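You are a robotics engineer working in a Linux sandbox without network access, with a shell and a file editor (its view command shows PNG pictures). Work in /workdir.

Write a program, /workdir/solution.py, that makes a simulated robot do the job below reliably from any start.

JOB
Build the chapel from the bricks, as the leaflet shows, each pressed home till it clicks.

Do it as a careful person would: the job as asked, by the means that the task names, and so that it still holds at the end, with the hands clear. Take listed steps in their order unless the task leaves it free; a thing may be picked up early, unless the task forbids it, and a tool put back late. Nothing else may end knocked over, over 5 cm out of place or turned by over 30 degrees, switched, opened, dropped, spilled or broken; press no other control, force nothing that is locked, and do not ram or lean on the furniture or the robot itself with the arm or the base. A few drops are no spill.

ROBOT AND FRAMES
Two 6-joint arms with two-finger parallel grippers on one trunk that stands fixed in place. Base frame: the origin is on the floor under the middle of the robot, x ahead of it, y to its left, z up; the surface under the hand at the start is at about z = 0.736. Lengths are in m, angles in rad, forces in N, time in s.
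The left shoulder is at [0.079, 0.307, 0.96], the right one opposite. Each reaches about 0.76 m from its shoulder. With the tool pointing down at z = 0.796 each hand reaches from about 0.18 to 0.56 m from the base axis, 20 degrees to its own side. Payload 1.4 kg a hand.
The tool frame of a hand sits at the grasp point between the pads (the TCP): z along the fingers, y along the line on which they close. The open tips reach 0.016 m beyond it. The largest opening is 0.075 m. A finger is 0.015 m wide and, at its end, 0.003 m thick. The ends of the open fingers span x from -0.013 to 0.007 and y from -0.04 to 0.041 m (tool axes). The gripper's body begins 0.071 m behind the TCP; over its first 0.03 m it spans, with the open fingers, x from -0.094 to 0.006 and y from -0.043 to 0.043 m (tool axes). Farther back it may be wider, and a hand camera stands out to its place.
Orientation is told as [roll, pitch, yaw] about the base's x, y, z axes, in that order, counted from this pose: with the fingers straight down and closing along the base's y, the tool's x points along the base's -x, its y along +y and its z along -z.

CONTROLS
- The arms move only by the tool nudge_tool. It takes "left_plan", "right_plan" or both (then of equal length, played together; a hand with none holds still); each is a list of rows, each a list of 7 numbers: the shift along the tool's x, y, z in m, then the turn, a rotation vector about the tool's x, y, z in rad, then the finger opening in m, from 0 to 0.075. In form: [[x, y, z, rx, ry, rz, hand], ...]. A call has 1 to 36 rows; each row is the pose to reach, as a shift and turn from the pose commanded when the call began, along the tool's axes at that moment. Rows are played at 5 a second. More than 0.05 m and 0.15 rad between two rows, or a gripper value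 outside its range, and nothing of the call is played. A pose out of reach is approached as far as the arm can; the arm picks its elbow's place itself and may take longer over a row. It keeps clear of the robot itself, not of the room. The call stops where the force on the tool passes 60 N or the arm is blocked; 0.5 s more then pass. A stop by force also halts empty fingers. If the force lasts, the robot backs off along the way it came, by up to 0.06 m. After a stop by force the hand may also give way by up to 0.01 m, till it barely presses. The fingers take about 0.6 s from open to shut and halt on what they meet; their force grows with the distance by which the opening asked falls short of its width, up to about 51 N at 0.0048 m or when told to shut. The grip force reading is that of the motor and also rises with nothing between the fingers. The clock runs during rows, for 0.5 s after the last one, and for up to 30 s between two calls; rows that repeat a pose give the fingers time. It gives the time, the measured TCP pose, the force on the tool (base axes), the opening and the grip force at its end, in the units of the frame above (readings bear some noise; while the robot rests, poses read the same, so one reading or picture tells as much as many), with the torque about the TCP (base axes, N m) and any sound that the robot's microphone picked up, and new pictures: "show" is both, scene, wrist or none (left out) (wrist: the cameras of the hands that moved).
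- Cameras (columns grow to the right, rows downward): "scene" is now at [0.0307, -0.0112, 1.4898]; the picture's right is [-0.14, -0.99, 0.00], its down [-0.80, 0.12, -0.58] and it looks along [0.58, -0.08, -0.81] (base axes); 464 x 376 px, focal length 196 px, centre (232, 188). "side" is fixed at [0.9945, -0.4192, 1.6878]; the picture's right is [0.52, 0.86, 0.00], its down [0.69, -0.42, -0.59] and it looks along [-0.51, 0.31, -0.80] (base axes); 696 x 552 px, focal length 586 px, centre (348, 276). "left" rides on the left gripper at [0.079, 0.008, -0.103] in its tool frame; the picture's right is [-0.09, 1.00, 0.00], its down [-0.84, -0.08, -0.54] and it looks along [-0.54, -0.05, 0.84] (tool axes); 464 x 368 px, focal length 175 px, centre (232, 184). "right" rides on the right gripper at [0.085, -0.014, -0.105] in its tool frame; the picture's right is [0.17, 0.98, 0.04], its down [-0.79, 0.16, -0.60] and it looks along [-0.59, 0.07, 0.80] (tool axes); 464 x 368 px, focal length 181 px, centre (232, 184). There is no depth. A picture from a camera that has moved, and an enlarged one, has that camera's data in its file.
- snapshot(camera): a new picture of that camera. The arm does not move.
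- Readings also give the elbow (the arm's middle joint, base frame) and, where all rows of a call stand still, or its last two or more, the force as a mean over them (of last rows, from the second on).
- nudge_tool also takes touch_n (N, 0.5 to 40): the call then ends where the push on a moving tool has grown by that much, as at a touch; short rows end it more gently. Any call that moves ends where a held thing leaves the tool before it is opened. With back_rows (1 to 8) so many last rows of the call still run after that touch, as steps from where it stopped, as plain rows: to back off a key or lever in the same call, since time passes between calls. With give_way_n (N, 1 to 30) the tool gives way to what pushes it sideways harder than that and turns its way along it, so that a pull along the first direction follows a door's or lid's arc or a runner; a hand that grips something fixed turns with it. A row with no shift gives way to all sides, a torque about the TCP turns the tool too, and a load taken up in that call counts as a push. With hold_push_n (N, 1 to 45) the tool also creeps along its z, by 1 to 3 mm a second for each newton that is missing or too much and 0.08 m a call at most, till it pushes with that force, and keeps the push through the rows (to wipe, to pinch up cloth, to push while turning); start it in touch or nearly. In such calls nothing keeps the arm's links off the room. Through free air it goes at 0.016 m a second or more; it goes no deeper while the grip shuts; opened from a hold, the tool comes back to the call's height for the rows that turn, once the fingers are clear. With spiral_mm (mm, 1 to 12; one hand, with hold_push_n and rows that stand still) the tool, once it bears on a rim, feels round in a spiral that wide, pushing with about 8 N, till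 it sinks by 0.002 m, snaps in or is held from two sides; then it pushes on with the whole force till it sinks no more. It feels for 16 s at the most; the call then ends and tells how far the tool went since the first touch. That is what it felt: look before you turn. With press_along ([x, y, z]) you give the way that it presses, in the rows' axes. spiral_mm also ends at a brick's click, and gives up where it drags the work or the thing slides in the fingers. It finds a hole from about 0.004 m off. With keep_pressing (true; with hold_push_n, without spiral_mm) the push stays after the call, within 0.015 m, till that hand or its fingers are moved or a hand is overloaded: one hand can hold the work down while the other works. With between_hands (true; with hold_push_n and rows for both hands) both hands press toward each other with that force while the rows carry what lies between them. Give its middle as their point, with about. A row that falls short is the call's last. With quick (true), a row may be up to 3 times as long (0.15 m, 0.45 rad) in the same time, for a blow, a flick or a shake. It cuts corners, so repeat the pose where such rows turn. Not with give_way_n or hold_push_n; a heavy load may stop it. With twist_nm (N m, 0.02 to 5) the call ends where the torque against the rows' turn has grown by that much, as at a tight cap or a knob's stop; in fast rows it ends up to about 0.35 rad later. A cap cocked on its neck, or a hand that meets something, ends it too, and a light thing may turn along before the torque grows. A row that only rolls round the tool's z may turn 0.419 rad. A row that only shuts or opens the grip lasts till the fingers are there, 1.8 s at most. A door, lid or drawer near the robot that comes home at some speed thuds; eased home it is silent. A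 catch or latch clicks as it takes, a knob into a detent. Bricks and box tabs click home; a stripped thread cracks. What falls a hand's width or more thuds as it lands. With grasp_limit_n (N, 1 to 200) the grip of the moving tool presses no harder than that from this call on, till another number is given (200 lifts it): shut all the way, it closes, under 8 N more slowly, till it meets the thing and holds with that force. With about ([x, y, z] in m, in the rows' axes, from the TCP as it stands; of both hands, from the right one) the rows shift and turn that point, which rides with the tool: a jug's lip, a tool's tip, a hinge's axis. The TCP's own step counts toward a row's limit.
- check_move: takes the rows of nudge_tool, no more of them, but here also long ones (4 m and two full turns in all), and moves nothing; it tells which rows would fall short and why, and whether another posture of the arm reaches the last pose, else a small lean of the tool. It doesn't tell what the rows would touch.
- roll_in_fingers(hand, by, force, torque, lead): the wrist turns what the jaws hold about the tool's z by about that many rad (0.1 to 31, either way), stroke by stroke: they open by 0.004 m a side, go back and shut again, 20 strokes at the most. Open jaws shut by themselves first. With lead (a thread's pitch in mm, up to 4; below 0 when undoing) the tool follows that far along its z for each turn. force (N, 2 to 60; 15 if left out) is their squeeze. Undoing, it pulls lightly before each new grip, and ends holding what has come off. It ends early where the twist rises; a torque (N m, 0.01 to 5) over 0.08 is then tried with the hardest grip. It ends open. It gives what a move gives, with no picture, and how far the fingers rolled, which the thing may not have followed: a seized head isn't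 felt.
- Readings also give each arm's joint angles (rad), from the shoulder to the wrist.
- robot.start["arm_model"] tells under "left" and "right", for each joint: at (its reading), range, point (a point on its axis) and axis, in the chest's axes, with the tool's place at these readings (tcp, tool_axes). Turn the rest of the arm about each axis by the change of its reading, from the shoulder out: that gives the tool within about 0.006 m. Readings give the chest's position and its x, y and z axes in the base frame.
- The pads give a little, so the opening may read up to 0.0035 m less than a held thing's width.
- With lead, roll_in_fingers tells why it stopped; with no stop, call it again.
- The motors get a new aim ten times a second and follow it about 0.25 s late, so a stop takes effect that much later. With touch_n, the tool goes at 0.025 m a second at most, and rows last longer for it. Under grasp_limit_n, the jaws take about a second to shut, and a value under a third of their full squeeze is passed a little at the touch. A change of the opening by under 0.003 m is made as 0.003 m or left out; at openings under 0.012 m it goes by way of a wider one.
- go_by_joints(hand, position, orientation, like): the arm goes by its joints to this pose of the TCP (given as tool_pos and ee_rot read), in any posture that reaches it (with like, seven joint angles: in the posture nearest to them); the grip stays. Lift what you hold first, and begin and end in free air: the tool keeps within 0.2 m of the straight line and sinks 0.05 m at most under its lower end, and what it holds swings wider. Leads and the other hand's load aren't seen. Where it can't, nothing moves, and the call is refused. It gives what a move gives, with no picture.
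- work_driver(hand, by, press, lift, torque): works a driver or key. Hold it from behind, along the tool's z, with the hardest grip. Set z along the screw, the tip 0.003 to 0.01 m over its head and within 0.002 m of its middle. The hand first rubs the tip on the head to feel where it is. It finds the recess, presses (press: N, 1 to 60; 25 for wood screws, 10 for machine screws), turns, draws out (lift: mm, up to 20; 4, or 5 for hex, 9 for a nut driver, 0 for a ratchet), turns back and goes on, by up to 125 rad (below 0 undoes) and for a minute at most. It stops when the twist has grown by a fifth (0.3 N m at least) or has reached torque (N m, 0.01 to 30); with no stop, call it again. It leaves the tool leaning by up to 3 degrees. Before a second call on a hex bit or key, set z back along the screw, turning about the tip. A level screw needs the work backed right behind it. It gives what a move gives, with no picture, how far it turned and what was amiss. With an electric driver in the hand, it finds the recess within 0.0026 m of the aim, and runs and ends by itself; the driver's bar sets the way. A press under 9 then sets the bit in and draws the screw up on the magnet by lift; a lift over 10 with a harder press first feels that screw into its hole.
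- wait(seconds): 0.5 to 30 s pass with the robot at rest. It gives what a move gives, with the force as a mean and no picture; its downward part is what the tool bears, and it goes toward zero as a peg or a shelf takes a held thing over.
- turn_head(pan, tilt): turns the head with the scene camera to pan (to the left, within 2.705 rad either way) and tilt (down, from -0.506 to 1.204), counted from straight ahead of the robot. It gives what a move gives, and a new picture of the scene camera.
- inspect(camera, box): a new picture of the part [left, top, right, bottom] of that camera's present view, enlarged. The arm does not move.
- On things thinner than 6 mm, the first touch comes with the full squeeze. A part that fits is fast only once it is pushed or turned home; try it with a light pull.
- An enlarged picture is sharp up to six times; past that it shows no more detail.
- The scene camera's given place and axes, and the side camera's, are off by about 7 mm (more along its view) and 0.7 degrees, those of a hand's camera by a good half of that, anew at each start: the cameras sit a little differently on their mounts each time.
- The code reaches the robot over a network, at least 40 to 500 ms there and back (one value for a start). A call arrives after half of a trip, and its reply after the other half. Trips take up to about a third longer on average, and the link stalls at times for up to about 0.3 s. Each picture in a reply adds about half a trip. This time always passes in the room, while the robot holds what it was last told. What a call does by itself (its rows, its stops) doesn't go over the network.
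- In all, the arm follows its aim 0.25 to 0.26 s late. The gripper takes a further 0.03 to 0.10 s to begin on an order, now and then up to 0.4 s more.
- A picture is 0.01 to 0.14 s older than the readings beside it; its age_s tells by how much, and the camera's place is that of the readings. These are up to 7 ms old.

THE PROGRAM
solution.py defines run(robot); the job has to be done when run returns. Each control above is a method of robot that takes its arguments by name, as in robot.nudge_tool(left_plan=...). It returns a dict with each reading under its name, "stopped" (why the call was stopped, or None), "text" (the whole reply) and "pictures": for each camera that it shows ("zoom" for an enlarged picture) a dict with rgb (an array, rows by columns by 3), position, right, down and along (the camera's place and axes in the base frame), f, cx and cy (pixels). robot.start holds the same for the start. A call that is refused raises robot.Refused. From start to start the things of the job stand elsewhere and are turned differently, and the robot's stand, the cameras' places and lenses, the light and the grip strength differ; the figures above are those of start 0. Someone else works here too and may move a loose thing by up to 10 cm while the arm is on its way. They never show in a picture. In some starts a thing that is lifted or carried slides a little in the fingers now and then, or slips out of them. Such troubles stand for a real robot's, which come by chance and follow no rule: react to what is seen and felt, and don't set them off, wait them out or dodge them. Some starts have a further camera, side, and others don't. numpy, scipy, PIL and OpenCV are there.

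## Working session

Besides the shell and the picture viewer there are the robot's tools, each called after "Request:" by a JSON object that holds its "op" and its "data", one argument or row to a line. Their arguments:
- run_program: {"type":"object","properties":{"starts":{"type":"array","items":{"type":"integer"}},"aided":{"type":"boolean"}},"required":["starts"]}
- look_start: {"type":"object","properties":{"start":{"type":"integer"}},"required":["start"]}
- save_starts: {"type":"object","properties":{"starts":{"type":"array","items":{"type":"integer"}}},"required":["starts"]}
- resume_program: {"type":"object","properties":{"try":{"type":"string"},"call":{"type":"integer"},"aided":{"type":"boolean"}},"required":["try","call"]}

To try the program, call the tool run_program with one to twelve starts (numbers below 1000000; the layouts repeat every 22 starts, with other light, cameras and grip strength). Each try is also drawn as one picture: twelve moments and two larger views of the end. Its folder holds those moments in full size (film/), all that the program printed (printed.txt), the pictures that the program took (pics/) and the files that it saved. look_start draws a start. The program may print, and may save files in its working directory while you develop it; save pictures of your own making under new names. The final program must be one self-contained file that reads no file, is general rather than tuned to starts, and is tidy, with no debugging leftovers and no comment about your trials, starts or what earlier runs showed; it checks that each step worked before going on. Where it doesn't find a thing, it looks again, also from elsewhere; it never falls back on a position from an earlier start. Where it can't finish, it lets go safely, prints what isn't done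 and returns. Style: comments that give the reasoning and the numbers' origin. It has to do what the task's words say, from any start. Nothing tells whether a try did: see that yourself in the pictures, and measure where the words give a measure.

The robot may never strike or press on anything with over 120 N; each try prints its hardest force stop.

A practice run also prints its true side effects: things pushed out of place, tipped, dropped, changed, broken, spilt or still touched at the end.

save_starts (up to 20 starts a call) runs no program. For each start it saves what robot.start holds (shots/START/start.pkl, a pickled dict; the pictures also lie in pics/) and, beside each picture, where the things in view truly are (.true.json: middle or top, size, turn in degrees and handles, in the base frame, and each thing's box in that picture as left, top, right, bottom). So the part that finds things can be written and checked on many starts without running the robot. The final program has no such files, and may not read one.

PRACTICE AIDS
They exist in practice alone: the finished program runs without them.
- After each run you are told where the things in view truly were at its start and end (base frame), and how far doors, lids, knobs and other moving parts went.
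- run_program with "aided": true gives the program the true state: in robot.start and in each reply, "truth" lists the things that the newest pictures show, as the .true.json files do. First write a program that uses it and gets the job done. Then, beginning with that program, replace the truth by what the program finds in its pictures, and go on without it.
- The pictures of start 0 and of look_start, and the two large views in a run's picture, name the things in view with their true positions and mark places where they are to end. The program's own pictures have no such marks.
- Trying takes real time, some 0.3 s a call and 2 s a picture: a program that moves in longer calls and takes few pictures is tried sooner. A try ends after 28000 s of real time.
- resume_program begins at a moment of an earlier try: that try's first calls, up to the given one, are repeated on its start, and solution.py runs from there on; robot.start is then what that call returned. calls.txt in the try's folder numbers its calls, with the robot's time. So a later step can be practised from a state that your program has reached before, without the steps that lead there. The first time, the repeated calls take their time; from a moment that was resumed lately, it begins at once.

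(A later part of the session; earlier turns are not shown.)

```bash
cd /workdir && cat src/g_fit.py src/h_build.py
```

```text
# ---------------------------------------------------------------- fitting a piece on its studs

class Fitting:
    """Sets the held piece on the studs of its place and presses it home.

    The studs only take a piece that is within half a millimetre, the arm lands it within about
    one, and a piece that is slid over the studs drags the light base plate along. So the piece
    is set down lightly, measured, lifted and set down anew, till it sinks onto the studs.
    """

    TRIES = 40
    TRY_FORCE = 8        # sinks a piece that has found its studs by a millimetre or more
    LIFT = 0.01          # between tries; the piece then stays below the top of a neighbour
    # The pictures show a piece 4.6 mm above its place on top of the studs, 3.2 mm on their lead-in, 0.3 mm when home.
    ON_TOPS, ENTERED, HOME = 0.0046, 0.0039, 0.0019
    # The measure is least sure along the line of sight, so later tries are spread out that way.
    SEARCH = np.array([0, 0, 0, 0, 0, 0, 0.6, -0.6, 0, 1.2, -1.2]) / 1000
    SPREAD = (0.005, 0.005, 0.002, 0.03, 0.03, 0.05)

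    def __init__(self, hand, slot):
        self.hand, self.room, self.slot, self.shape = hand, hand.room, slot, hand.piece.shape
        self.place = self.room.plate.frame @ slot
        self.parts = [(shape, inverse(slot) @ frame) for shape, frame in chapel_parts(self.room.built)]
        self.beside = [(shape, frame) for shape, frame in self.parts[1:] if abs(frame[2, 3]) < 0.001]
        # The side on which the piece will touch a neighbour, in the place's axes.
        self.toward = np.zeros(3)
        for way in ((1, 0, 0), (-1, 0, 0), (0, 1, 0), (0, -1, 0)):
            nudged = footprint(self.shape, pose(np.multiply(way, 0.002)))
            if any(overlap(nudged, footprint(*part)) > 1e-5 for part in self.beside):
                self.toward += way
        self.offset = None   # the piece's pose, as seen from its place
        self.slant = None    # the line of sight to the piece, per unit of descent
        self.quality = 0     # of the last fit of the chapel
        self.rests = []      # the heights measured while the piece rested on top of the studs
        self.slid = False    # whether it has moved in the fingers since then

    def measure(self, wide=False, pressed=False):
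        """Measures the piece and the chapel in one picture, so that the camera's errors cancel.

        Pressed, the links bend by more than the readings tell, but the piece stays where it was on the studs.
        """
        hand = self.hand
        view = hand.look((apply(hand.camera @ hand.held, self.shape.middle) + self.place[:3, 3]) / 2, 0.1 if wide else 0.047)
        guess = hand.held @ inverse(self.offset) if pressed else inverse(hand.camera) @ self.place
        if not wide:
            self.slid = hand.has_slid(view, [(shape, guess @ frame, 0.001) for shape, frame in self.beside])
        blinds = hand.blinds() + [(self.shape, hand.held, 0.001)]
        if wide:
            seen, quality = locate_on_studs(view, self.parts, guess, 0.014, self.SPREAD, blinds,
                                            turns=(-0.1, -0.05, 0, 0.05, 0.1), lifts=(-0.005, 0, 0.005))
        else:
            seen, quality = locate(view, self.parts, guess, 0.005, self.SPREAD, blinds=blinds, keep=2,
                                   lifts=(0, 0.003) if pressed else (0,))
            # A close picture may match one stud off; a wide one shows the plate's outline as well.
            if quality < self.quality - 0.08 or norm((inverse(guess) @ seen)[:2, 3]) > 0.005:
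                return self.measure(True, pressed)
        self.quality = quality
        self.note = f'q {hand.qh:.2f} {quality:.2f} moved {six(inverse(guess) @ seen)[[0, 1, 5]]}'  #D
        shot(view, 'fit', (hand.parts_of(hand.piece), hand.held, hand.blinds()), (self.parts, seen, blinds))  #D
        if quality < 0.6:
            raise Mishap('the chapel is not where it was seen')
        self.place, self.offset = hand.camera @ seen, inverse(seen) @ hand.held
        self.slant = apply(hand.held, self.shape.middle) @ seen[:3, :3]
        self.slant /= -self.slant[2]
        self.room.plate.frame = levelled(self.place) @ inverse(self.slot)
        return seen

    def hover(self):
        """Brings the piece over its place, 5 mm off from a neighbour."""
        hand, expected = self.hand, levelled(self.place)
        hand.travel(hand.bringing(expected @ pose(UP * HOVER_HEIGHT - 0.005 * self.toward)))
        hand.see_held()
        self.rests, self.slid = [], False
        seen = self.measure(wide=True)
        log('  hover', six(self.offset), self.note, 'tilt', np.degrees(turn_of(self.place @ inverse(levelled(self.place))))[:2])  #D
        if norm(self.place[:3, 3] - expected[:3, 3]) > 0.02:
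            raise Mishap('the base plate has been moved')
        expected[2, 3] = TABLE + self.slot[2, 3]
        hand.learn(seen, expected, (0.008, 0.008, 0.002, 0.008, 0.008, 0.05))
        self.place = hand.camera @ seen

    def rates(self):
        """How the piece shifts and turns, in its place's axes, per joint."""
        hand = self.hand
        axes = chain(hand.side, hand.joints + hand.error[:6])[1]
        rates = jacobian(axes, (hand.camera @ hand.held)[:3, 3] - hand.error[6:])
        return np.vstack([self.place[:3, :3].T @ rates[:3], self.place[:3, :3].T @ rates[3:]])

    def correction(self, miss, joints):
        """The turns of these joints that best undo a miss, and what is left of it, in what the studs allow."""
        allowed = np.array([0.00025, 0.00025, 0.00025, 0.02, 0.02, 0.0004 / self.shape.radius])
        rates = self.rates() * joints / allowed[:, None]
        turns = np.linalg.lstsq(rates, -miss / allowed, rcond=None)[0]
        return turns, norm(rates @ turns + miss / allowed)

    def peck(self, landing, moving, height):
        """Lifts the piece and sets it down at the joint angles landing, coming toward the neighbour if there is one."""
        hand, toward = self.hand, self.place[:3, :3] @ self.toward
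        outward = flat(0, 0, 0, landing[0] + hand.error[0])[:3, 0]
        back = height * self.place[:3, 2] - 0.003 * outward * (outward @ toward)
        aims, run = hand.descent(landing, back, np.where(self.toward @ self.rates()[:3] < 0, -1, 1), moving)
        # Aiming 3 mm too deep keeps the lifting joints running, and the path straight, till the piece touches.
        drop = run * hand.LIFTING
        aims += [landing + drop * deeper / height + hand.lag(np.sign(drop)) for deeper in (0, 0.003)]
        aims += [aims[-1] + hand.pushing(-self.TRY_FORCE * UP, self.place[:3, 3], landing)] * 2
        self.room.clicks_due = max(self.room.clicks_due, 1)   # any click so far was another piece's
        hand.play(aims)
        hand.check()

    def at_height(self, height):
        """Where the line of sight to the piece passes this height above the place.

        A picture tells directions to 0.05 mm here, but distances only to about 1 mm.
        """
        return self.offset[:3, 3] + self.slant * (self.offset[2, 3] - height)

    def position(self):
        """Where the piece is. The error in distance is the same in each picture, and shows when it rests on the studs."""
        return self.at_height(self.offset[2, 3] + self.ON_TOPS - np.median(self.rests or self.ON_TOPS))

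    def position_if_entered(self):
        """The point of the line of sight that is most nearly over the place."""
        along = self.offset[:2, 3] @ self.slant[:2] / (self.slant[:2] @ self.slant[:2])
        return self.offset[:3, 3] - along * self.slant

    def may_have_entered(self):
        point = self.position_if_entered()
        return norm(point[:2]) < 0.0009 and -0.0015 < point[2] < self.ON_TOPS + 0.0005

    def has_entered(self):
        point = self.position()
        return self.may_have_entered() and point[2] < self.ENTERED and norm(point[:2]) < 0.0025

    def is_home(self):
        return self.has_entered() and (self.position()[2] + self.position_if_entered()[2]) / 2 < self.HOME

    def press(self):
        """Presses harder and harder till the piece is seen to be home and has clicked. True if the studs have it."""
        hand, pressed = self.hand, self.TRY_FORCE
        for force in (15, 24, 34, 44, PRESS_LIMIT):
            hand.bear_down(self.place[:3, 3], ((pressed + force) / 2, force, force))
            pressed, stopped = force, hand.aim is None
            self.measure(pressed=True)
            self.room.clicks_due = max(self.room.clicks_due, not self.is_home())
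            log('  press', force, six(self.offset, 2), self.position() * 1000, self.position_if_entered()[2] * 1000, self.note, hand.reply[hand.name + '_wrist_force'], self.room.clicks_due)  #D
            trace(kind='press', step=self.room.built, arm=hand.name, force=force, offset=self.offset, slant=self.slant, due=self.room.clicks_due, p=self.position(), e=self.position_if_entered())  #D
            if not self.room.clicks_due or stopped or force > 15 and not self.has_entered():
                break
            if norm((hand.held - hand.measured[0])[:3, 3]) > 0.002:   # the grip passes on no more than this
                break
        hand.ease_off(self.place[:3, 3], pressed)
        self.measure(pressed=True)
        log('  relaxed', six(self.offset, 2), self.position() * 1000, self.note)  #D
        return self.is_home() or self.has_entered() and self.comes_along()

    def comes_along(self):
        """Lifts the hand a little and looks if the chapel stays behind. If not, it is put back."""
        hand, down, place = self.hand, self.hand.tool, self.place
        hand.rise(0.013)
        try:
            self.measure(wide=True)
            log('  lift test', six(inverse(place) @ self.place), self.note)  #D
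            if self.place[2, 3] < place[2, 3] + 0.006 and tilt_of(self.place) < 0.03:
                return False
        except Mishap:
            pass
        hand.glide(down)
        self.place = place
        return True

    def seat(self):
        """Ends with the piece in the fingers and on its studs, and home unless that takes more than the grip."""
        hand, trim, counts, miss = self.hand, np.zeros(6), np.zeros(6), None
        for attempt in range(self.TRIES):
            if not hand.reaches(hand.bringing(self.place @ pose(UP * self.LIFT))):
                raise Mishap('the chapel has shifted out of reach')
            if miss is None or self.slid:
                # Down past the neighbour, well clear of it, and off to the side, to see the piece on top of the studs.
                self.hover()
                aside = (inverse(self.place) @ hand.tool)[:3, 1].round()
                aim = UP * self.ON_TOPS - 0.004 * self.toward + 0.003 * aside * (aside @ self.toward == 0)
                moving, miss = np.ones(6, bool), None
                self.peck(hand.joints_for(hand.bringing(self.place @ pose(aim))), moving, 0.027)
            else:
                aim = UP * self.ON_TOPS + self.SEARCH[attempt % len(self.SEARCH)] * self.slant * (1, 1, 0)
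                for joints in ((1, 2, 3), (0, 1, 2, 3), (0, 1, 2, 3, 5), range(6)):   # the fewer move, the less it scatters
                    moving = np.isin(np.arange(6), joints)
                    turns, left = self.correction(miss - (*aim, 0, 0, 0), moving)
                    if left < 1:
                        break
                self.peck(hand.joints + turns + trim * moving, moving, self.LIFT)
            self.measure()
            resting = abs(self.position()[2] - self.ON_TOPS) < (0.001 if len(self.rests) > 2 else 0.0025)
            if resting and not self.may_have_entered() and self.at_height(self.ON_TOPS) @ self.toward < 0.0001:
                self.rests.append(self.offset[2, 3])
            trace(kind='peck', step=self.room.built, arm=hand.name, n=attempt, moving=moving, offset=self.offset, slant=self.slant, toward=self.toward, place=self.place, p=self.position(), e=self.position_if_entered(), due=self.room.clicks_due)  #D
            log('  peck', attempt, ''.join(str(k + 1) for k in np.flatnonzero(moving)).ljust(6), six(self.offset, 2), self.position() * 1000, self.note, 'SLID' * int(self.slid))  #D
            if self.has_entered() or norm(self.position()[:2]) < 0.0007:
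                if self.press():
                    return
                resting = False
            first, miss = miss is None, np.concatenate([self.position(), turn_of(self.offset)])
            if norm(miss[:3] - aim) > 0.012:   # it has caught on something
                miss = None
            elif resting and not first:
                # What the landings miss by, on average, is a fault of the lags and is trimmed away.
                counts += moving
                fault = np.clip(miss - (*aim, 0, 0, 0), -np.repeat([0.003, 0.03], 3), np.repeat([0.003, 0.03], 3))
                fault *= (1, 1, 0, moving[4], moving[4], moving[5])
                trim += np.maximum(1 / (counts + 1.5), 0.2) * self.correction(fault, moving)[0]
        raise Mishap(f'the {hand.piece.name} does not go onto its studs')

    def slide_back(self, site):
        """Each try drags the base plate a little. The hand that still holds the new piece slides it back to site."""
        hand, plate = self.hand, self.room.plate
        tool = levelled(site @ inverse(plate.frame)) @ hand.tool
        tool[2, 3] = hand.tool[2, 3]
        strayed = norm(footprint(BASE, site) - footprint(BASE, plate.frame)).max()
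        if 0.012 < strayed < 0.06 and hand.reaches(tool) and not self.room.in_the_way(site, 0.004):
            log('  slide back', strayed * 1000)  #D
            hand.follow([hand.joints_for(tool)], pace=0.02)
            self.place = hand.camera @ hand.held
            self.measure(pressed=True)

    def let_go(self):
        """Opens the fingers. Beside the tile there is barely room for that: opened too far, they jam between the studs."""
        hand = self.hand
        hand.piece = None
        for spare in (0.002, 0.004, 0.0008, 0.006) if self.shape is TILE else (0.014, 0.014, 0.02):
            hand.play([hand.joints] * 4, hand.grasp.width + spare)
            log('  opened', spare * 1000, hand.width * 1000)  #D
            if not self.comes_along():
                break
            if self.shape is TILE:   # the fingers make no change of under 3 mm
                hand.grip(0, 3)
        hand.rise(0.03)


# ---------------------------------------------------------------- the job

class Builder:
    def __init__(self, robot):
        self.robot, self.room = robot, Room()
        self.hands = self.room.arms = [Hand(robot, name, self.room) for name in SIDES]
        self.head_error = None   # how far the head camera's picture of the room has to be raised
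        self.site = None         # where the chapel is to be built
        self.settled = False     # whether the base plate has got there
        self.unclicked = []      # pieces that are on their studs but were not heard to click

    def only(self, hand):
        """The hand, with the other one out of its way."""
        for other in self.hands:
            if other is not hand:
                other.park()
        return hand

    def overview(self):
        """Eight enlarged pictures from the head, joined into one with a focal length of 1000 pixels."""
        whole = self.robot.turn_head(pan=0, tilt=0.95)['pictures']['scene']
        middle, scale = np.array([whole['cx'], whole['cy']] * 2), whole['f'] / 1000
        boxes = [middle + scale * np.array([u - 232, v - 188, u + 232, v + 188]) for v in (-55, 313) for u in (-684, -228, 228, 684)]
        return mosaic([self.robot.inspect(camera='scene', box=box.tolist())['pictures']['zoom'] for box in boxes])

    def survey(self):
        room = self.room
        self.only(None)
        picture = self.overview()
        camera, parts = View(picture).frame, chapel_parts(room.built)
        plate = Overview(picture, shifted(camera, UP * (self.head_error or 0)), TABLE).base_plate(parts)
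        if plate is None:
            raise Mishap('the base plate is not in sight')
        if self.head_error is None:
            self.head_error = TABLE - plate[2, 3]
        room.plate = room.plate or Piece(BASE, 'green', None)
        room.plate.frame, room.plate.surveyed = flat(*plate[:2, 3], TABLE, yaw_of(plate)), True
        if room.built == 0 and room.plate.frame[1, 0] > 0:   # either long side may be the front; it is to face the robot
            room.plate.frame = room.plate.frame @ flat(0, 0, 0, np.pi)
        known = [(shape, room.plate.frame @ slot) for shape, slot in parts]
        overview = Overview(picture, shifted(camera, UP * self.head_error), TABLE)
        room.outline, room.leaflet = overview.outline, overview.leaflet(known)
        stock = [step[:2] for step in CHAPEL[room.built:]] + list(SPARES)
        for hand in self.hands:
            if hand.piece and hand.piece is not room.plate:
                stock.remove((hand.piece.shape, hand.piece.colour))
        room.loose = sorted(named(overview.loose_pieces(known), stock), key=lambda piece: norm(piece.frame[:3, 3] - plate[:3, 3]))
        log('survey', len(room.loose), 'of', len(stock), 'plate', six(room.plate.frame), 'head', self.head_error * 1000); keep(picture, 'survey')  #D

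    def get_bearings(self):
        """Surveys the table and fits both arms to that. It counts only if the base plate lay still meanwhile."""
        for hand in self.hands:
            hand.jump(hand.joints_for(hand.home))
        self.survey()
        for _ in range(4):
            before, troubles = self.room.plate.frame, []
            for hand in self.hands:
                hand.forget()
                try:
                    self.only(hand).get_bearings()
                except Mishap as trouble:
                    troubles.append(trouble)
            self.survey()
            if not troubles and norm(before[:3, 3] - self.room.plate.frame[:3, 3]) < 0.005:
                return
        raise Mishap('the hands\' cameras do not agree with the head\'s')

    def carry(self, piece, hand, grasp, frame):
        if self.only(hand).take(piece, grasp):
            hand.set_down(frame)
            return True
        return False

    def settle_plate(self):
        """One move toward having the base plate where all of the chapel is within reach."""
        room = self.room
        self.site = room.choose_site() if self.site is None else self.site
        if self.site is None:
            raise Mishap('there is no room to build within reach')
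        log('site', six(self.site))  #D
        if np.allclose(self.site, room.plate.frame):
            self.settled = True
            return
        for piece in room.in_the_way(self.site):
            plan = room.detour(piece, self.site)
            if plan is None:
                raise Mishap(f'the {piece.name} cannot be moved out of the way')
            self.carry(piece, *plan)
            return
        plan = room.plate_carry(self.site)
        if plan is None:
            raise Mishap('the base plate cannot be taken')
        if self.carry(room.plate, *plan):
            self.survey()
            self.settled = room.suits(room.plate.frame)

    def add_piece(self, piece):
        room = self.room
        ways = room.direct(piece.frame, CHAPEL[room.built], room.plate.frame, room.boxes([piece]))
        _, hand, grasp, slot = min(ways, key=lambda way: way[0])
        if self.only(hand).take(piece, grasp):
            self.fit(hand, piece, slot)

    def fit(self, hand, piece, slot):
        room, fitting = self.room, Fitting(hand, slot)
        try:
            fitting.seat()
            if not room.clicks_due and piece.shape.half[1] > PITCH / 2:
                fitting.slide_back(self.site)
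        except Mishap as trouble:
            log('  trouble', trouble)  #D
            # A piece that the studs have taken must not be carried off: the chapel would come along.
            if not (hand.piece and fitting.offset is not None and fitting.offset[2, 3] < 0.02 and fitting.comes_along()):
                room.clicks_due = 0
                raise
        fitting.let_go()
        room.loose.remove(piece)
        room.built += 1
        piece.frame = levelled(fitting.place)
        if room.clicks_due:
            hand.press_on_top(piece, hand.grasp)
        log('BUILT', room.built, piece.name, 't', hand.reply['t'], 'due', room.clicks_due)  #D
        if room.clicks_due:
            self.unclicked.append(piece)
            room.clicks_due = 0

    def next_move(self):
        room = self.room
        if not self.settled:
            return self.settle_plate()
        site, queue = room.plate.frame, room.queue()
        if queue[0] is None:
            raise Mishap(f'no {CHAPEL[room.built].colour} {CHAPEL[room.built].shape.name} is in sight')
        # Pieces that lie awkwardly are fetched first, while the chapel is still low and no obstacle.
        awkward = [piece for piece in queue if piece and not room.is_handy(piece, site)]
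        for piece in awkward:
            plan = room.detour(piece, site)
            if plan:
                return self.carry(piece, *plan)
        for piece in awkward:
            plan = None if any(room.holds(piece, piece.frame, room.boxes([piece]))) else room.rake(piece)
            if plan:
                return self.only(plan[0]).rake(piece, *plan[1:])
        if queue[0] in awkward:
            self.settled = False
            raise Mishap(f'the {queue[0].name} is out of reach')
        return self.add_piece(queue[0])

    def recover(self):
        """After a mishap: lifts the hands clear, looks at the table and puts down what they hold."""
        for hand in self.hands:
            if hand.tool[2, 3] < hand.home[2, 3] - 0.03:
                hand.rise()
        self.survey()
        self.settled = self.settled and self.room.suits(self.room.plate.frame)
        if not self.settled:
            self.site = None
        elif norm(self.site[:3, 3] - self.room.plate.frame[:3, 3]) > 0.03:
            self.site = self.room.plate.frame
        for hand in self.hands:
            if hand.piece:
                frame = self.room.spot_for(hand)
                if frame is None:
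                    raise Mishap(f'there is no room to set down the {hand.piece.name}')
                self.only(hand).set_down(frame)
                self.survey()

    def build(self):
        self.get_bearings()
        mishaps, upset = 0, False
        while self.room.built < len(CHAPEL):
            try:
                if upset:
                    self.recover()
                upset = False
                self.next_move()
            except Mishap as trouble:
                print(f'Looking again: {trouble}')
                log('MISHAP', trouble); dump(self)  #D
                mishaps, upset = mishaps + 1, True
                if mishaps > 10:
                    raise
        self.only(None)


def run(robot):
    builder = Builder(robot)
    try:
        builder.build()
    except Mishap as trouble:
        print('Stopped:', trouble)
        log('STOP', trouble); dump(builder)  #D
```

```bash
cd /workdir && cat dev/debug.py dev/make.py dev/tr.py dev/show.py dev/ed.py
```

```text
import pickle as _pk, time as _tm, os as _os
np.set_printoptions(precision=2, suppress=True, linewidth=200, floatmode='maxprec')
_N=[0]; _T0=_tm.time()
def six(F,d=1): return np.r_[F[:3,3]*1000,np.degrees(turn_of(F))].round(d)
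def log(*a):
    with open('trace.txt','a') as f: f.write(f'[{_N[0]:03d}] '+' '.join(f'{x:.2f}' if isinstance(x,(float,np.floating)) else str(x) for x in a)+'\n')
def trace(**k):
    with open('trace.pkl','ab') as f: _pk.dump(k,f)
def keep(pic,tag):
    _N[0]+=1; _pk.dump(pic,open(f'k{_N[0]:03d}_{tag}.pkl','wb'))
def shot(view,tag,*items,bad=True):
    _N[0]+=1
    _pk.dump(dict(f=view.f,centre=view.centre,frame=view.frame,png=cv2.imencode('.png',view.rgb,[cv2.IMWRITE_PNG_COMPRESSION,3])[1],items=[([(s.name,f) for s,f in p],F,[(getattr(s,'name',None) or (1 if s is FINGERS[1] else -1),o,m) for s,o,m in b]) for p,F,b in items]),open(f's{_N[0]:03d}_{tag}.pkl','wb'))
class _Tap:
    def __init__(s,r): s._r=r; s.start=r.start; s.Refused=r.Refused
    def __getattr__(s,n):
        f=getattr(s._r,n)
        def g(**k):
            try: r=f(**k)
            except s.Refused as e: log('REFUSED',n,e); raise
            x=' | '.join(l for l in r['text'].split('\n') if l and not l.startswith(('t:','left_','right_','chest','head ','right joints','left joints','heard','stops so far')))
            if x and n not in('inspect','turn_head','snapshot'): log('    TEXT',n,x[:400])
            if r.get('truth'): _Tap.truth=r['truth']
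            return r
        return g
_run=run
def run(robot):
    try: _run(_Tap(robot))
    except Exception:
        import traceback; log('CRASH',traceback.format_exc()); raise
    finally: log('END real',_tm.time()-_T0,'cpu',_tm.process_time())
def dump(b):
    r=b.room; P=lambda p: p and (p.shape.name,p.colour,p.frame)
    _pk.dump(dict(plate=r.plate and r.plate.frame,outline=r.outline,leaflet=r.leaflet,found=[P(p) for p in r.loose],built=r.built,site=b.site,
        hands=[dict(joints=h.joints,error=h.error,mount=h.mount,width=h.width,held=h.held,grasp=h.grasp and tuple(h.grasp),piece=P(h.piece)) for h in b.hands]),open(f'd{_N[0]:03d}.pkl','wb'))
import glob,sys
src=''.join(open(f).read() for f in sorted(glob.glob('/workdir/src/*.py')))
if sys.argv[1:]==['final']:
    src=''.join(l for l in src.splitlines(True) if not l.rstrip().endswith('#D'))
else:
    src+='\n\n'+open('/workdir/dev/debug.py').read()+''.join(open(f).read() for f in sys.argv[1:])
compile(src,'solution.py','exec'); open('/workdir/solution.py','w').write(src); print(len(src.splitlines()),'lines')
import sys,re
run,a,b=sys.argv[1],int(sys.argv[2]),int(sys.argv[3]); w=int(sys.argv[4]) if len(sys.argv)>4 else 130
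for l in open(f'/workdir/runs/{run}/trace.txt'):
    m=re.match(r'\[(\d+)\]',l)
    if m and a<=int(m[1])<=b:
        l=re.sub(r'\s+',' ',l).replace('[ ','[').replace(' ]',']'); print(l[:w])
import sys,glob; sys.path.insert(0,'/workdir/dev')
from lib import *
SHP={s.name:s for s in SMALL_SHAPES+(BASE,)}; SHP.update(FINGERS)
def load(run,n):
    d=pickle.load(open(glob.glob(f'/workdir/runs/{run}*/s{int(n):03d}_*.pkl')[0],'rb'))
    F=d['frame']; v=View(dict(rgb=cv2.imdecode(d['png'],1),f=d['f'],cx=d['centre'][0]+.5,cy=d['centre'][1]+.5,right=F[:3,0],down=F[:3,1],along=F[:3,2],position=F[:3,3]))
    return v,[([(SHP[s],f) for s,f in p],G,[(SHP[s],o,m) for s,o,m in b]) for p,G,b in d['items']]
def render(run,n,s=1.0,bare=False):
    v,items=load(run,n); img=cv2.resize(v.rgb,None,fx=s,fy=s,interpolation=cv2.INTER_CUBIC)
    for k,(p,G,b) in enumerate(items if not bare else ()):
        back=inverse(G); rows=visible_edges(p,back[:3,3],.0012,[(so,back@o,m) for so,o,m in b]); draw(v,rows,G,img,s,((255,0,255),(255,255,0))[k%2])
    cv2.putText(img,f'{run} {n}',(4,16),0,.5,(255,0,0),1); return img
if __name__=='__main__':
    s=float(sys.argv[1]); ims=[]
    for a in sys.argv[2:]:
        run,ns=a.split(':'); ims+=[render(run,n.rstrip('b'),s,n.endswith('b')) for n in ns.split(',')]
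    cols=max(1,int(1400//ims[0].shape[1])); ims+= [0*ims[0]]*(-len(ims)%cols if len(ims)>cols else 0)
    cv2.imwrite('/workdir/tmp/a.png',np.vstack([np.hstack(ims[i:i+cols]) for i in range(0,len(ims),cols)])[...,::-1])
def sub(path,*pairs):
    p='/workdir/'+path; s=open(p).read()
    for a,b in zip(pairs[::2],pairs[1::2]):
        assert s.count(a)==1,(path,s.count(a),a[:80]); s=s.replace(a,b)
    open(p,'w').write(s)
def between(path,a,b,new):
    """replace from the start of a up to (not including) b"""
    p='/workdir/'+path; s=open(p).read(); assert s.count(a)==1,(path,s.count(a),a); i=s.index(a); j=s.index(b,i+1) if b else len(s)
    open(p,'w').write(s[:i]+new+s[j:])
```

```bash
cd /workdir && python3 dev/make.py && df -h . | tail -1 && du -sh runs
```

```text
2133 lines
/dev/vda        252G  3.8G   78G   5% /
2.2G	runs
```

Request:
{"op": "run_program", "data": {
  "starts": [5,11,16,17,29,36],
  "aided": true
}}

```text
start 5: the program crashed; ended at 379 s after 255 calls; force stops 0; side effects: chapel is still touched; picture: runs/025_start5/film.png
truly, at the start (base frame, m): green base plate middle [0.462, -0.058, 0.753], turned 164.0 degrees; beige two-by-two building tile middle [0.455, 0.034, 0.751], turned -145.0 degrees; brown two-by-two brick middle [0.341, -0.004, 0.759], turned -136.0 degrees; grey two-by-three brick middle [0.536, 0.115, 0.759], turned 81.0 degrees; grey two-by-three brick middle [0.369, 0.111, 0.759], turned 58.0 degrees; blue two-by-three brick middle [0.44, 0.32, 0.759], turned -65.0 degrees; brown two-by-two brick middle [0.679, -0.088, 0.759], turned -72.0 degrees; purple two-by-three brick middle [0.585, -0.125, 0.759], turned -157.0 degrees; white two-by-four brick middle [0.49, -0.451, 0.759], turned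 180.0 degrees; white two-by-four brick middle [0.343, 0.396, 0.759], turned -169.0 degrees; red two-by-three sloped brick middle [0.344, -0.175, 0.759], turned -10.0 degrees; white two-by-two brick middle [0.683, -0.196, 0.759], turned -74.0 degrees; red two-by-three sloped brick middle [0.492, 0.189, 0.759], turned -165.0 degrees; light blue two-by-two brick middle [0.539, -0.202, 0.759], turned -153.0 degrees; red two-by-two building plate middle [0.453, -0.214, 0.753], turned 48.0 degrees; yellow one-by-two brick middle [0.711, 0.412, 0.759], turned 48.0 degrees
truly, at the end (base frame, m): green base plate middle [0.346, -0.021, 0.766], turned 90.0 degrees; beige two-by-two building tile middle [0.33, -0.021, 0.77], turned -90.0 degrees; brown two-by-two brick middle [0.383, -0.281, 0.759], turned -177.0 degrees; grey two-by-three brick middle [0.536, 0.115, 0.759], turned 81.0 degrees; grey two-by-three brick middle [0.369, 0.111, 0.759], turned 58.0 degrees; blue two-by-three brick middle [0.44, 0.32, 0.759], turned -65.0 degrees; brown two-by-two brick middle [0.51, -0.299, 0.759], turned -90.0 degrees; purple two-by-three brick middle [0.503, -0.055, 0.759], turned -151.0 degrees; white two-by-four brick middle [0.49, -0.451, 0.759], turned 180.0 degrees; white two-by-four brick middle [0.343, 0.396, 0.759], turned -169.0 degrees; red two-by-three sloped brick middle [0.344, -0.175, 0.759], turned -10.0 degrees; white two-by-two brick middle [0.47, -0.237, 0.759], turned -82.0 degrees; red two-by-three sloped brick middle [0.46, 0.2, 0.759], turned -114.0 degrees; light blue two-by-two brick middle [0.539, -0.202, 0.759], turned -153.0 degrees; red two-by-two building plate middle [0.474, -0.156, 0.753], turned 47.0 degrees; yellow one-by-two brick middle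 [0.569, 0.425, 0.759], turned -26.0 degrees
Traceback (most recent call last):
  File "solution.py", line 2126, in run
    try: _run(_Tap(robot))
         ~~~~^^^^^^^^^^^^^
  File "solution.py", line 2093, in run
    builder.build()
    ~~~~~~~~~~~~~^^
  File "solution.py", line 2080, in build
    self.next_move()
    ~~~~~~~~~~~~~~^^
  File "solution.py", line 2051, in next_move
    return self.add_piece(queue[0])
           ~~~~~~~~~~~~~~^^^^^^^^^^
  File "solution.py", line 2006, in add_piece
    self.fit(hand, piece, slot)
    ~~~~~~~~^^^^^^^^^^^^^^^^^^^
  File "solution.py", line 2020, in fit
    fitting.let_go()
    ~~~~~~~~~~~~~~^^
  File "solution.py", line 1898, in let_go
    if not self.comes_along():
           ~~~~~~~~~~~~~~~~^^
  File "solution.py", line 1827, in comes_along
    self.measure(wide=True)
    ~~~~~~~~~~~~^^^^^^^^^^^
  File "solution.py", line 1725, in measure
    shot(view, 'fit', (hand.parts_of(hand.piece), hand.held, hand.blinds()), (self.parts, seen, blinds))  #D
                       ~~~~~~~~~~~~~^^^^^^^^^^^^
  File "solution.py", line 1431, in parts_of
    return chapel_parts(self.room.built) if piece is self.room.plate else [(piece.shape, np.eye(4))]
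                                                                            ^^^^^^^^^^^
AttributeError: 'NoneType' object has no attribute 'shape'

start 11: the program ran to its end; ended at 177 s after 164 calls; force stops 0; side effects: chapel is still touched; picture: runs/025_start11/film.png
truly, at the start (base frame, m): green base plate middle [0.624, -0.023, 0.755], turned 116.0 degrees; beige two-by-two building tile middle [0.415, -0.253, 0.753], turned 74.0 degrees; brown two-by-two brick middle [0.439, -0.376, 0.761], turned -164.0 degrees; grey two-by-three brick middle [0.562, -0.529, 0.761], turned -79.0 degrees; grey two-by-three brick middle [0.308, 0.152, 0.761], turned 107.0 degrees; blue two-by-three brick middle [0.598, -0.263, 0.761], turned 83.0 degrees; brown two-by-two brick middle [0.775, 0.197, 0.761], turned 44.0 degrees; purple two-by-three brick middle [0.791, 0.293, 0.761], turned -162.0 degrees; white two-by-four brick middle [0.448, -0.134, 0.761], turned -137.0 degrees; white two-by-four brick middle [0.402, -0.003, 0.761], turned -158.0 degrees; red two-by-three sloped brick middle [0.688, -0.44, 0.761], turned -95.0 degrees; white two-by-two brick middle [0.582, -0.358, 0.761], turned 173.0 degrees; red two-by-three sloped brick middle [0.382, 0.172, 0.761], turned -170.0 degrees; light blue two-by-two brick middle [0.475, -0.23, 0.761], turned 8.0 degrees; red two-by-two building plate middle [0.68, -0.191, 0.755], turned -24.0 degrees; yellow one-by-two brick middle [0.487, 0.317, 0.761], turned 24.0 degrees
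truly, at the end (base frame, m): green base plate middle [0.135, -0.61, 0.987], turned -28.0 degrees; beige two-by-two building tile middle [0.415, -0.253, 0.753], turned 74.0 degrees; brown two-by-two brick middle [0.439, -0.376, 0.761], turned -164.0 degrees; grey two-by-three brick middle [0.562, -0.529, 0.761], turned -79.0 degrees; grey two-by-three brick middle [0.308, 0.152, 0.761], turned 107.0 degrees; blue two-by-three brick middle [0.598, -0.263, 0.761], turned 83.0 degrees; brown two-by-two brick middle [0.775, 0.197, 0.761], turned 44.0 degrees; purple two-by-three brick middle [0.791, 0.293, 0.761], turned -162.0 degrees; white two-by-four brick middle [0.448, -0.134, 0.761], turned -137.0 degrees; white two-by-four brick middle [0.484, 0.224, 0.761], turned -99.0 degrees; red two-by-three sloped brick middle [0.688, -0.44, 0.761], turned -95.0 degrees; white two-by-two brick middle [0.582, -0.358, 0.761], turned 173.0 degrees; red two-by-three sloped brick middle [0.382, 0.172, 0.761], turned -170.0 degrees; light blue two-by-two brick middle [0.475, -0.23, 0.761], turned 8.0 degrees; red two-by-two building plate middle [0.68, -0.191, 0.755], turned -24.0 degrees; yellow one-by-two brick middle [0.487, 0.317, 0.761], turned 24.0 degrees
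Looking again: something lies where the green base plate was to be set down
Looking again: the base plate is not in sight
Looking again: the base plate is not in sight
Looking again: the base plate is not in sight
Looking again: the base plate is not in sight
Looking again: the base plate is not in sight
Looking again: the base plate is not in sight
Looking again: the base plate is not in sight
Looking again: the base plate is not in sight
Looking again: the base plate is not in sight
Looking again: the base plate is not in sight
Stopped: the base plate is not in sight

start 16: the program crashed; ended at 388 s after 236 calls; force stops 0; side effects: none; picture: runs/025_start16/film.png
truly, at the start (base frame, m): green base plate middle [0.344, -0.069, 0.75], turned -118.0 degrees; beige two-by-two building tile middle [0.411, -0.429, 0.748], turned 11.0 degrees; brown two-by-two brick middle [0.343, -0.379, 0.756], turned -3.0 degrees; grey two-by-three brick middle [0.522, -0.183, 0.756], turned -160.0 degrees; grey two-by-three brick middle [0.447, 0.12, 0.756], turned -123.0 degrees; blue two-by-three brick middle [0.476, 0.006, 0.756], turned -95.0 degrees; brown two-by-two brick middle [0.792, 0.353, 0.756], turned -149.0 degrees; purple two-by-three brick middle [0.548, -0.095, 0.756], turned -122.0 degrees; white two-by-four brick middle [0.335, 0.089, 0.756], turned -108.0 degrees; white two-by-four brick middle [0.661, 0.046, 0.756], turned -76.0 degrees; red two-by-three sloped brick middle [0.552, 0.088, 0.756], turned 83.0 degrees; white two-by-two brick middle [0.506, -0.283, 0.756], turned -140.0 degrees; red two-by-three sloped brick middle [0.564, 0.01, 0.756], turned 86.0 degrees; light blue two-by-two brick middle [0.476, -0.13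, 0.756], turned 152.0 degrees; red two-by-two building plate middle [0.438, -0.183, 0.75], turned 68.0 degrees; yellow one-by-two brick middle [0.603, -0.045, 0.756], turned 126.0 degrees
truly, at the end (base frame, m): green base plate middle [0.343, -0.044, 0.75], turned -89.0 degrees; beige two-by-two building tile middle [0.327, -0.045, 0.754], turned 91.0 degrees; brown two-by-two brick middle [0.343, -0.379, 0.756], turned -3.0 degrees; grey two-by-three brick middle [0.522, -0.183, 0.756], turned -160.0 degrees; grey two-by-three brick middle [0.447, 0.12, 0.756], turned -123.0 degrees; blue two-by-three brick middle [0.476, 0.006, 0.756], turned -95.0 degrees; brown two-by-two brick middle [0.466, 0.419, 0.756], turned -164.0 degrees; purple two-by-three brick middle [0.548, -0.095, 0.756], turned -122.0 degrees; white two-by-four brick middle [0.335, 0.089, 0.756], turned -108.0 degrees; white two-by-four brick middle [0.407, 0.297, 0.756], turned -90.0 degrees; red two-by-three sloped brick middle [0.364, 0.2, 0.756], turned 73.0 degrees; white two-by-two brick middle [0.506, -0.283, 0.756], turned -140.0 degrees; red two-by-three sloped brick middle [0.493, 0.221, 0.756], turned 81.0 degrees; light blue two-by-two brick middle [0.476, -0.13, 0.756], turned 152.0 degrees; red two-by-two building plate middle [0.438, -0.183, 0.75], turned 68.0 degrees; yellow one-by-two brick middle [0.419, -0.299, 0.756], turned 91.0 degrees
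Traceback (most recent call last):
  File "solution.py", line 2126, in run
    try: _run(_Tap(robot))
         ~~~~^^^^^^^^^^^^^
  File "solution.py", line 2093, in run
    builder.build()
    ~~~~~~~~~~~~~^^
  File "solution.py", line 2080, in build
    self.next_move()
    ~~~~~~~~~~~~~~^^
  File "solution.py", line 2051, in next_move
    return self.add_piece(queue[0])
           ~~~~~~~~~~~~~~^^^^^^^^^^
  File "solution.py", line 2006, in add_piece
    self.fit(hand, piece, slot)
    ~~~~~~~~^^^^^^^^^^^^^^^^^^^
  File "solution.py", line 2020, in fit
    fitting.let_go()
    ~~~~~~~~~~~~~~^^
  File "solution.py", line 1898, in let_go
    if not self.comes_along():
           ~~~~~~~~~~~~~~~~^^
  File "solution.py", line 1827, in comes_along
    self.measure(wide=True)
    ~~~~~~~~~~~~^^^^^^^^^^^
  File "solution.py", line 1725, in measure
    shot(view, 'fit', (hand.parts_of(hand.piece), hand.held, hand.blinds()), (self.parts, seen, blinds))  #D
                       ~~~~~~~~~~~~~^^^^^^^^^^^^
  File "solution.py", line 1431, in parts_of
    return chapel_parts(self.room.built) if piece is self.room.plate else [(piece.shape, np.eye(4))]
                                                                            ^^^^^^^^^^^
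AttributeError: 'NoneType' object has no attribute 'shape'

start 17: the program crashed; ended at 426 s after 249 calls; force stops 0; side effects: none; picture: runs/025_start17/film.png
truly, at the start (base frame, m): green base plate middle [0.442, -0.087, 0.746], turned -100.0 degrees; beige two-by-two building tile middle [0.605, -0.353, 0.744], turned 68.0 degrees; brown two-by-two brick middle [0.619, -0.525, 0.752], turned 11.0 degrees; grey two-by-three brick middle [0.534, -0.259, 0.752], turned -66.0 degrees; grey two-by-three brick middle [0.602, -0.019, 0.752], turned -51.0 degrees; blue two-by-three brick middle [0.297, -0.467, 0.752], turned 175.0 degrees; brown two-by-two brick middle [0.42, 0.192, 0.752], turned 4.0 degrees; purple two-by-three brick middle [0.668, 0.222, 0.752], turned 75.0 degrees; white two-by-four brick middle [0.523, 0.034, 0.752], turned -157.0 degrees; white two-by-four brick middle [0.394, 0.314, 0.752], turned -149.0 degrees; red two-by-three sloped brick middle [0.423, -0.221, 0.752], turned -89.0 degrees; white two-by-two brick middle [0.64, -0.152, 0.752], turned 1.0 degrees; red two-by-three sloped brick middle [0.364, -0.223, 0.752], turned -84.0 degrees; light blue two-by-two brick middle [0.691, 0.016, 0.752], turned -108.0 degrees; red two-by-two building plate middle [0.421, -0.413, 0.746], turned -132.0 degrees; yellow one-by-two brick middle [0.44, 0.13, 0.752], turned 171.0 degrees
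truly, at the end (base frame, m): green base plate middle [0.335, -0.003, 0.746], turned -90.0 degrees; beige two-by-two building tile middle [0.319, -0.003, 0.75], turned -179.0 degrees; brown two-by-two brick middle [0.47, -0.501, 0.752], turned -26.0 degrees; grey two-by-three brick middle [0.534, -0.259, 0.752], turned -66.0 degrees; grey two-by-three brick middle [0.49, -0.128, 0.752], turned -66.0 degrees; blue two-by-three brick middle [0.323, -0.482, 0.752], turned -125.0 degrees; brown two-by-two brick middle [0.42, 0.192, 0.752], turned 4.0 degrees; purple two-by-three brick middle [0.504, 0.256, 0.752], turned 85.0 degrees; white two-by-four brick middle [0.486, 0.04, 0.752], turned -120.0 degrees; white two-by-four brick middle [0.394, 0.314, 0.752], turned -149.0 degrees; red two-by-three sloped brick middle [0.423, -0.221, 0.752], turned -89.0 degrees; white two-by-two brick middle [0.547, -0.184, 0.752], turned 14.0 degrees; red two-by-three sloped brick middle [0.364, -0.223, 0.752], turned -84.0 degrees; light blue two-by-two brick middle [0.521, 0.158, 0.752], turned -106.0 degrees; red two-by-two building plate middle [0.421, -0.413, 0.746], turned -132.0 degrees; yellow one-by-two brick middle [0.44, 0.13, 0.752], turned 171.0 degrees
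Looking again: the yellow 1x2 brick is not where it was seen
Traceback (most recent call last):
  File "solution.py", line 2126, in run
    try: _run(_Tap(robot))
         ~~~~^^^^^^^^^^^^^
  File "solution.py", line 2093, in run
    builder.build()
    ~~~~~~~~~~~~~^^
  File "solution.py", line 2080, in build
    self.next_move()
    ~~~~~~~~~~~~~~^^
  File "solution.py", line 2051, in next_move
    return self.add_piece(queue[0])
           ~~~~~~~~~~~~~~^^^^^^^^^^
  File "solution.py", line 2006, in add_piece
    self.fit(hand, piece, slot)
    ~~~~~~~~^^^^^^^^^^^^^^^^^^^
  File "solution.py", line 2020, in fit
    fitting.let_go()
    ~~~~~~~~~~~~~~^^
  File "solution.py", line 1898, in let_go
    if not self.comes_along():
           ~~~~~~~~~~~~~~~~^^
  File "solution.py", line 1827, in comes_along
    self.measure(wide=True)
    ~~~~~~~~~~~~^^^^^^^^^^^
  File "solution.py", line 1725, in measure
    shot(view, 'fit', (hand.parts_of(hand.piece), hand.held, hand.blinds()), (self.parts, seen, blinds))  #D
                       ~~~~~~~~~~~~~^^^^^^^^^^^^
  File "solution.py", line 1431, in parts_of
    return chapel_parts(self.room.built) if piece is self.room.plate else [(piece.shape, np.eye(4))]
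                                                                            ^^^^^^^^^^^
AttributeError: 'NoneType' object has no attribute 'shape'

start 29: the program crashed; ended at 397 s after 277 calls; force stops 0; side effects: chapel is still touched; picture: runs/025_start29/film.png
truly, at the start (base frame, m): green base plate middle [0.498, 0.095, 0.754], turned 74.0 degrees; beige two-by-two building tile middle [0.607, 0.054, 0.752], turned 153.0 degrees; brown two-by-two brick middle [0.304, 0.082, 0.761], turned 84.0 degrees; grey two-by-three brick middle [0.283, -0.264, 0.761], turned -45.0 degrees; grey two-by-three brick middle [0.575, -0.072, 0.761], turned 58.0 degrees; blue two-by-three brick middle [0.574, -0.168, 0.761], turned 22.0 degrees; brown two-by-two brick middle [0.62, 0.343, 0.761], turned -22.0 degrees; purple two-by-three brick middle [0.25, 0.469, 0.761], turned 156.0 degrees; white two-by-four brick middle [0.368, 0.494, 0.761], turned -111.0 degrees; white two-by-four brick middle [0.707, 0.304, 0.761], turned -154.0 degrees; red two-by-three sloped brick middle [0.501, 0.249, 0.761], turned 59.0 degrees; white two-by-two brick middle [0.563, 0.418, 0.761], turned 45.0 degrees; red two-by-three sloped brick middle [0.582, -0.267, 0.761], turned 98.0 degrees; light blue two-by-two brick middle [0.467, -0.116, 0.761], turned 148.0 degrees; red two-by-two building plate middle [0.44, -0.053, 0.754], turned 55.0 degrees; yellow one-by-two brick middle [0.384, 0.164, 0.761], turned 113.0 degrees
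truly, at the end (base frame, m): green base plate middle [0.338, -0.036, 0.765], turned 90.0 degrees; beige two-by-two building tile middle [0.322, -0.036, 0.769], turned 89.0 degrees; brown two-by-two brick middle [0.304, 0.082, 0.761], turned 84.0 degrees; grey two-by-three brick middle [0.283, -0.264, 0.761], turned -45.0 degrees; grey two-by-three brick middle [0.386, -0.256, 0.761], turned 7.0 degrees; blue two-by-three brick middle [0.487, -0.356, 0.761], turned -8.0 degrees; brown two-by-two brick middle [0.525, 0.344, 0.761], turned 5.0 degrees; purple two-by-three brick middle [0.25, 0.469, 0.761], turned 156.0 degrees; white two-by-four brick middle [0.368, 0.494, 0.761], turned -111.0 degrees; white two-by-four brick middle [0.486, 0.542, 0.761], turned -150.0 degrees; red two-by-three sloped brick middle [0.508, 0.243, 0.761], turned 72.0 degrees; white two-by-two brick middle [0.563, 0.418, 0.761], turned 45.0 degrees; red two-by-three sloped brick middle [0.362, -0.371, 0.761], turned 76.0 degrees; light blue two-by-two brick middle [0.467, -0.116, 0.761], turned 148.0 degrees; red two-by-two building plate middle [0.44, -0.053, 0.754], turned 55.0 degrees; yellow one-by-two brick middle [0.384, 0.164, 0.761], turned 113.0 degrees
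Traceback (most recent call last):
  File "solution.py", line 2126, in run
    try: _run(_Tap(robot))
         ~~~~^^^^^^^^^^^^^
  File "solution.py", line 2093, in run
    builder.build()
    ~~~~~~~~~~~~~^^
  File "solution.py", line 2080, in build
    self.next_move()
    ~~~~~~~~~~~~~~^^
  File "solution.py", line 2051, in next_move
    return self.add_piece(queue[0])
           ~~~~~~~~~~~~~~^^^^^^^^^^
  File "solution.py", line 2006, in add_piece
    self.fit(hand, piece, slot)
    ~~~~~~~~^^^^^^^^^^^^^^^^^^^
  File "solution.py", line 2020, in fit
    fitting.let_go()
    ~~~~~~~~~~~~~~^^
  File "solution.py", line 1898, in let_go
    if not self.comes_along():
           ~~~~~~~~~~~~~~~~^^
  File "solution.py", line 1827, in comes_along
    self.measure(wide=True)
    ~~~~~~~~~~~~^^^^^^^^^^^
  File "solution.py", line 1725, in measure
    shot(view, 'fit', (hand.parts_of(hand.piece), hand.held, hand.blinds()), (self.parts, seen, blinds))  #D
                       ~~~~~~~~~~~~~^^^^^^^^^^^^
  File "solution.py", line 1431, in parts_of
    return chapel_parts(self.room.built) if piece is self.room.plate else [(piece.shape, np.eye(4))]
                                                                            ^^^^^^^^^^^
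AttributeError: 'NoneType' object has no attribute 'shape'

start 36: the program crashed; ended at 278 s after 174 calls; force stops 0; side effects: none; picture: runs/025_start36/film.png
truly, at the start (base frame, m): green base plate middle [0.293, -0.137, 0.749], turned 148.0 degrees; beige two-by-two building tile middle [0.273, -0.232, 0.747], turned -152.0 degrees; brown two-by-two brick middle [0.593, 0.238, 0.756], turned 59.0 degrees; grey two-by-three brick middle [0.395, -0.217, 0.756], turned 139.0 degrees; grey two-by-three brick middle [0.324, -0.004, 0.756], turned -124.0 degrees; blue two-by-three brick middle [0.668, 0.314, 0.756], turned 44.0 degrees; brown two-by-two brick middle [0.334, 0.144, 0.756], turned 34.0 degrees; purple two-by-three brick middle [0.517, -0.14, 0.756], turned 164.0 degrees; white two-by-four brick middle [0.434, -0.097, 0.756], turned 12.0 degrees; white two-by-four brick middle [0.645, 0.119, 0.756], turned -18.0 degrees; red two-by-three sloped brick middle [0.479, -0.444, 0.756], turned 57.0 degrees; white two-by-two brick middle [0.548, -0.331, 0.756], turned 122.0 degrees; red two-by-three sloped brick middle [0.597, -0.11, 0.756], turned -61.0 degrees; light blue two-by-two brick middle [0.427, -0.019, 0.756], turned 147.0 degrees; red two-by-two building plate middle [0.59, -0.26, 0.749], turned 113.0 degrees; yellow one-by-two brick middle [0.501, 0.084, 0.756], turned -29.0 degrees
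truly, at the end (base frame, m): green base plate middle [0.341, 0.008, 0.749], turned 92.0 degrees; beige two-by-two building tile middle [0.325, 0.008, 0.754], turned 2.0 degrees; brown two-by-two brick middle [0.593, 0.238, 0.756], turned 59.0 degrees; grey two-by-three brick middle [0.334, -0.273, 0.756], turned 141.0 degrees; grey two-by-three brick middle [0.44, -0.328, 0.756], turned 176.0 degrees; blue two-by-three brick middle [0.493, 0.413, 0.756], turned 15.0 degrees; brown two-by-two brick middle [0.334, 0.144, 0.756], turned 34.0 degrees; purple two-by-three brick middle [0.517, -0.14, 0.756], turned 164.0 degrees; white two-by-four brick middle [0.434, -0.097, 0.756], turned 12.0 degrees; white two-by-four brick middle [0.454, 0.193, 0.756], turned -15.0 degrees; red two-by-three sloped brick middle [0.479, -0.444, 0.756], turned 57.0 degrees; white two-by-two brick middle [0.548, -0.331, 0.756], turned 122.0 degrees; red two-by-three sloped brick middle [0.419, -0.21, 0.756], turned -75.0 degrees; light blue two-by-two brick middle [0.337, -0.151, 0.756], turned 120.0 degrees; red two-by-two building plate middle [0.59, -0.26, 0.749], turned 113.0 degrees; yellow one-by-two brick middle [0.501, 0.084, 0.756], turned -29.0 degrees
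Traceback (most recent call last):
  File "solution.py", line 2126, in run
    try: _run(_Tap(robot))
         ~~~~^^^^^^^^^^^^^
  File "solution.py", line 2093, in run
    builder.build()
    ~~~~~~~~~~~~~^^
  File "solution.py", line 2080, in build
    self.next_move()
    ~~~~~~~~~~~~~~^^
  File "solution.py", line 2051, in next_move
    return self.add_piece(queue[0])
           ~~~~~~~~~~~~~~^^^^^^^^^^
  File "solution.py", line 2006, in add_piece
    self.fit(hand, piece, slot)
    ~~~~~~~~^^^^^^^^^^^^^^^^^^^
  File "solution.py", line 2020, in fit
    fitting.let_go()
    ~~~~~~~~~~~~~~^^
  File "solution.py", line 1898, in let_go
    if not self.comes_along():
           ~~~~~~~~~~~~~~~~^^
  File "solution.py", line 1827, in comes_along
    self.measure(wide=True)
    ~~~~~~~~~~~~^^^^^^^^^^^
  File "solution.py", line 1725, in measure
    shot(view, 'fit', (hand.parts_of(hand.piece), hand.held, hand.blinds()), (self.parts, seen, blinds))  #D
                       ~~~~~~~~~~~~~^^^^^^^^^^^^
  File "solution.py", line 1431, in parts_of
    return chapel_parts(self.room.built) if piece is self.room.plate else [(piece.shape, np.eye(4))]
                                                                            ^^^^^^^^^^^
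AttributeError: 'NoneType' object has no attribute 'shape'
```

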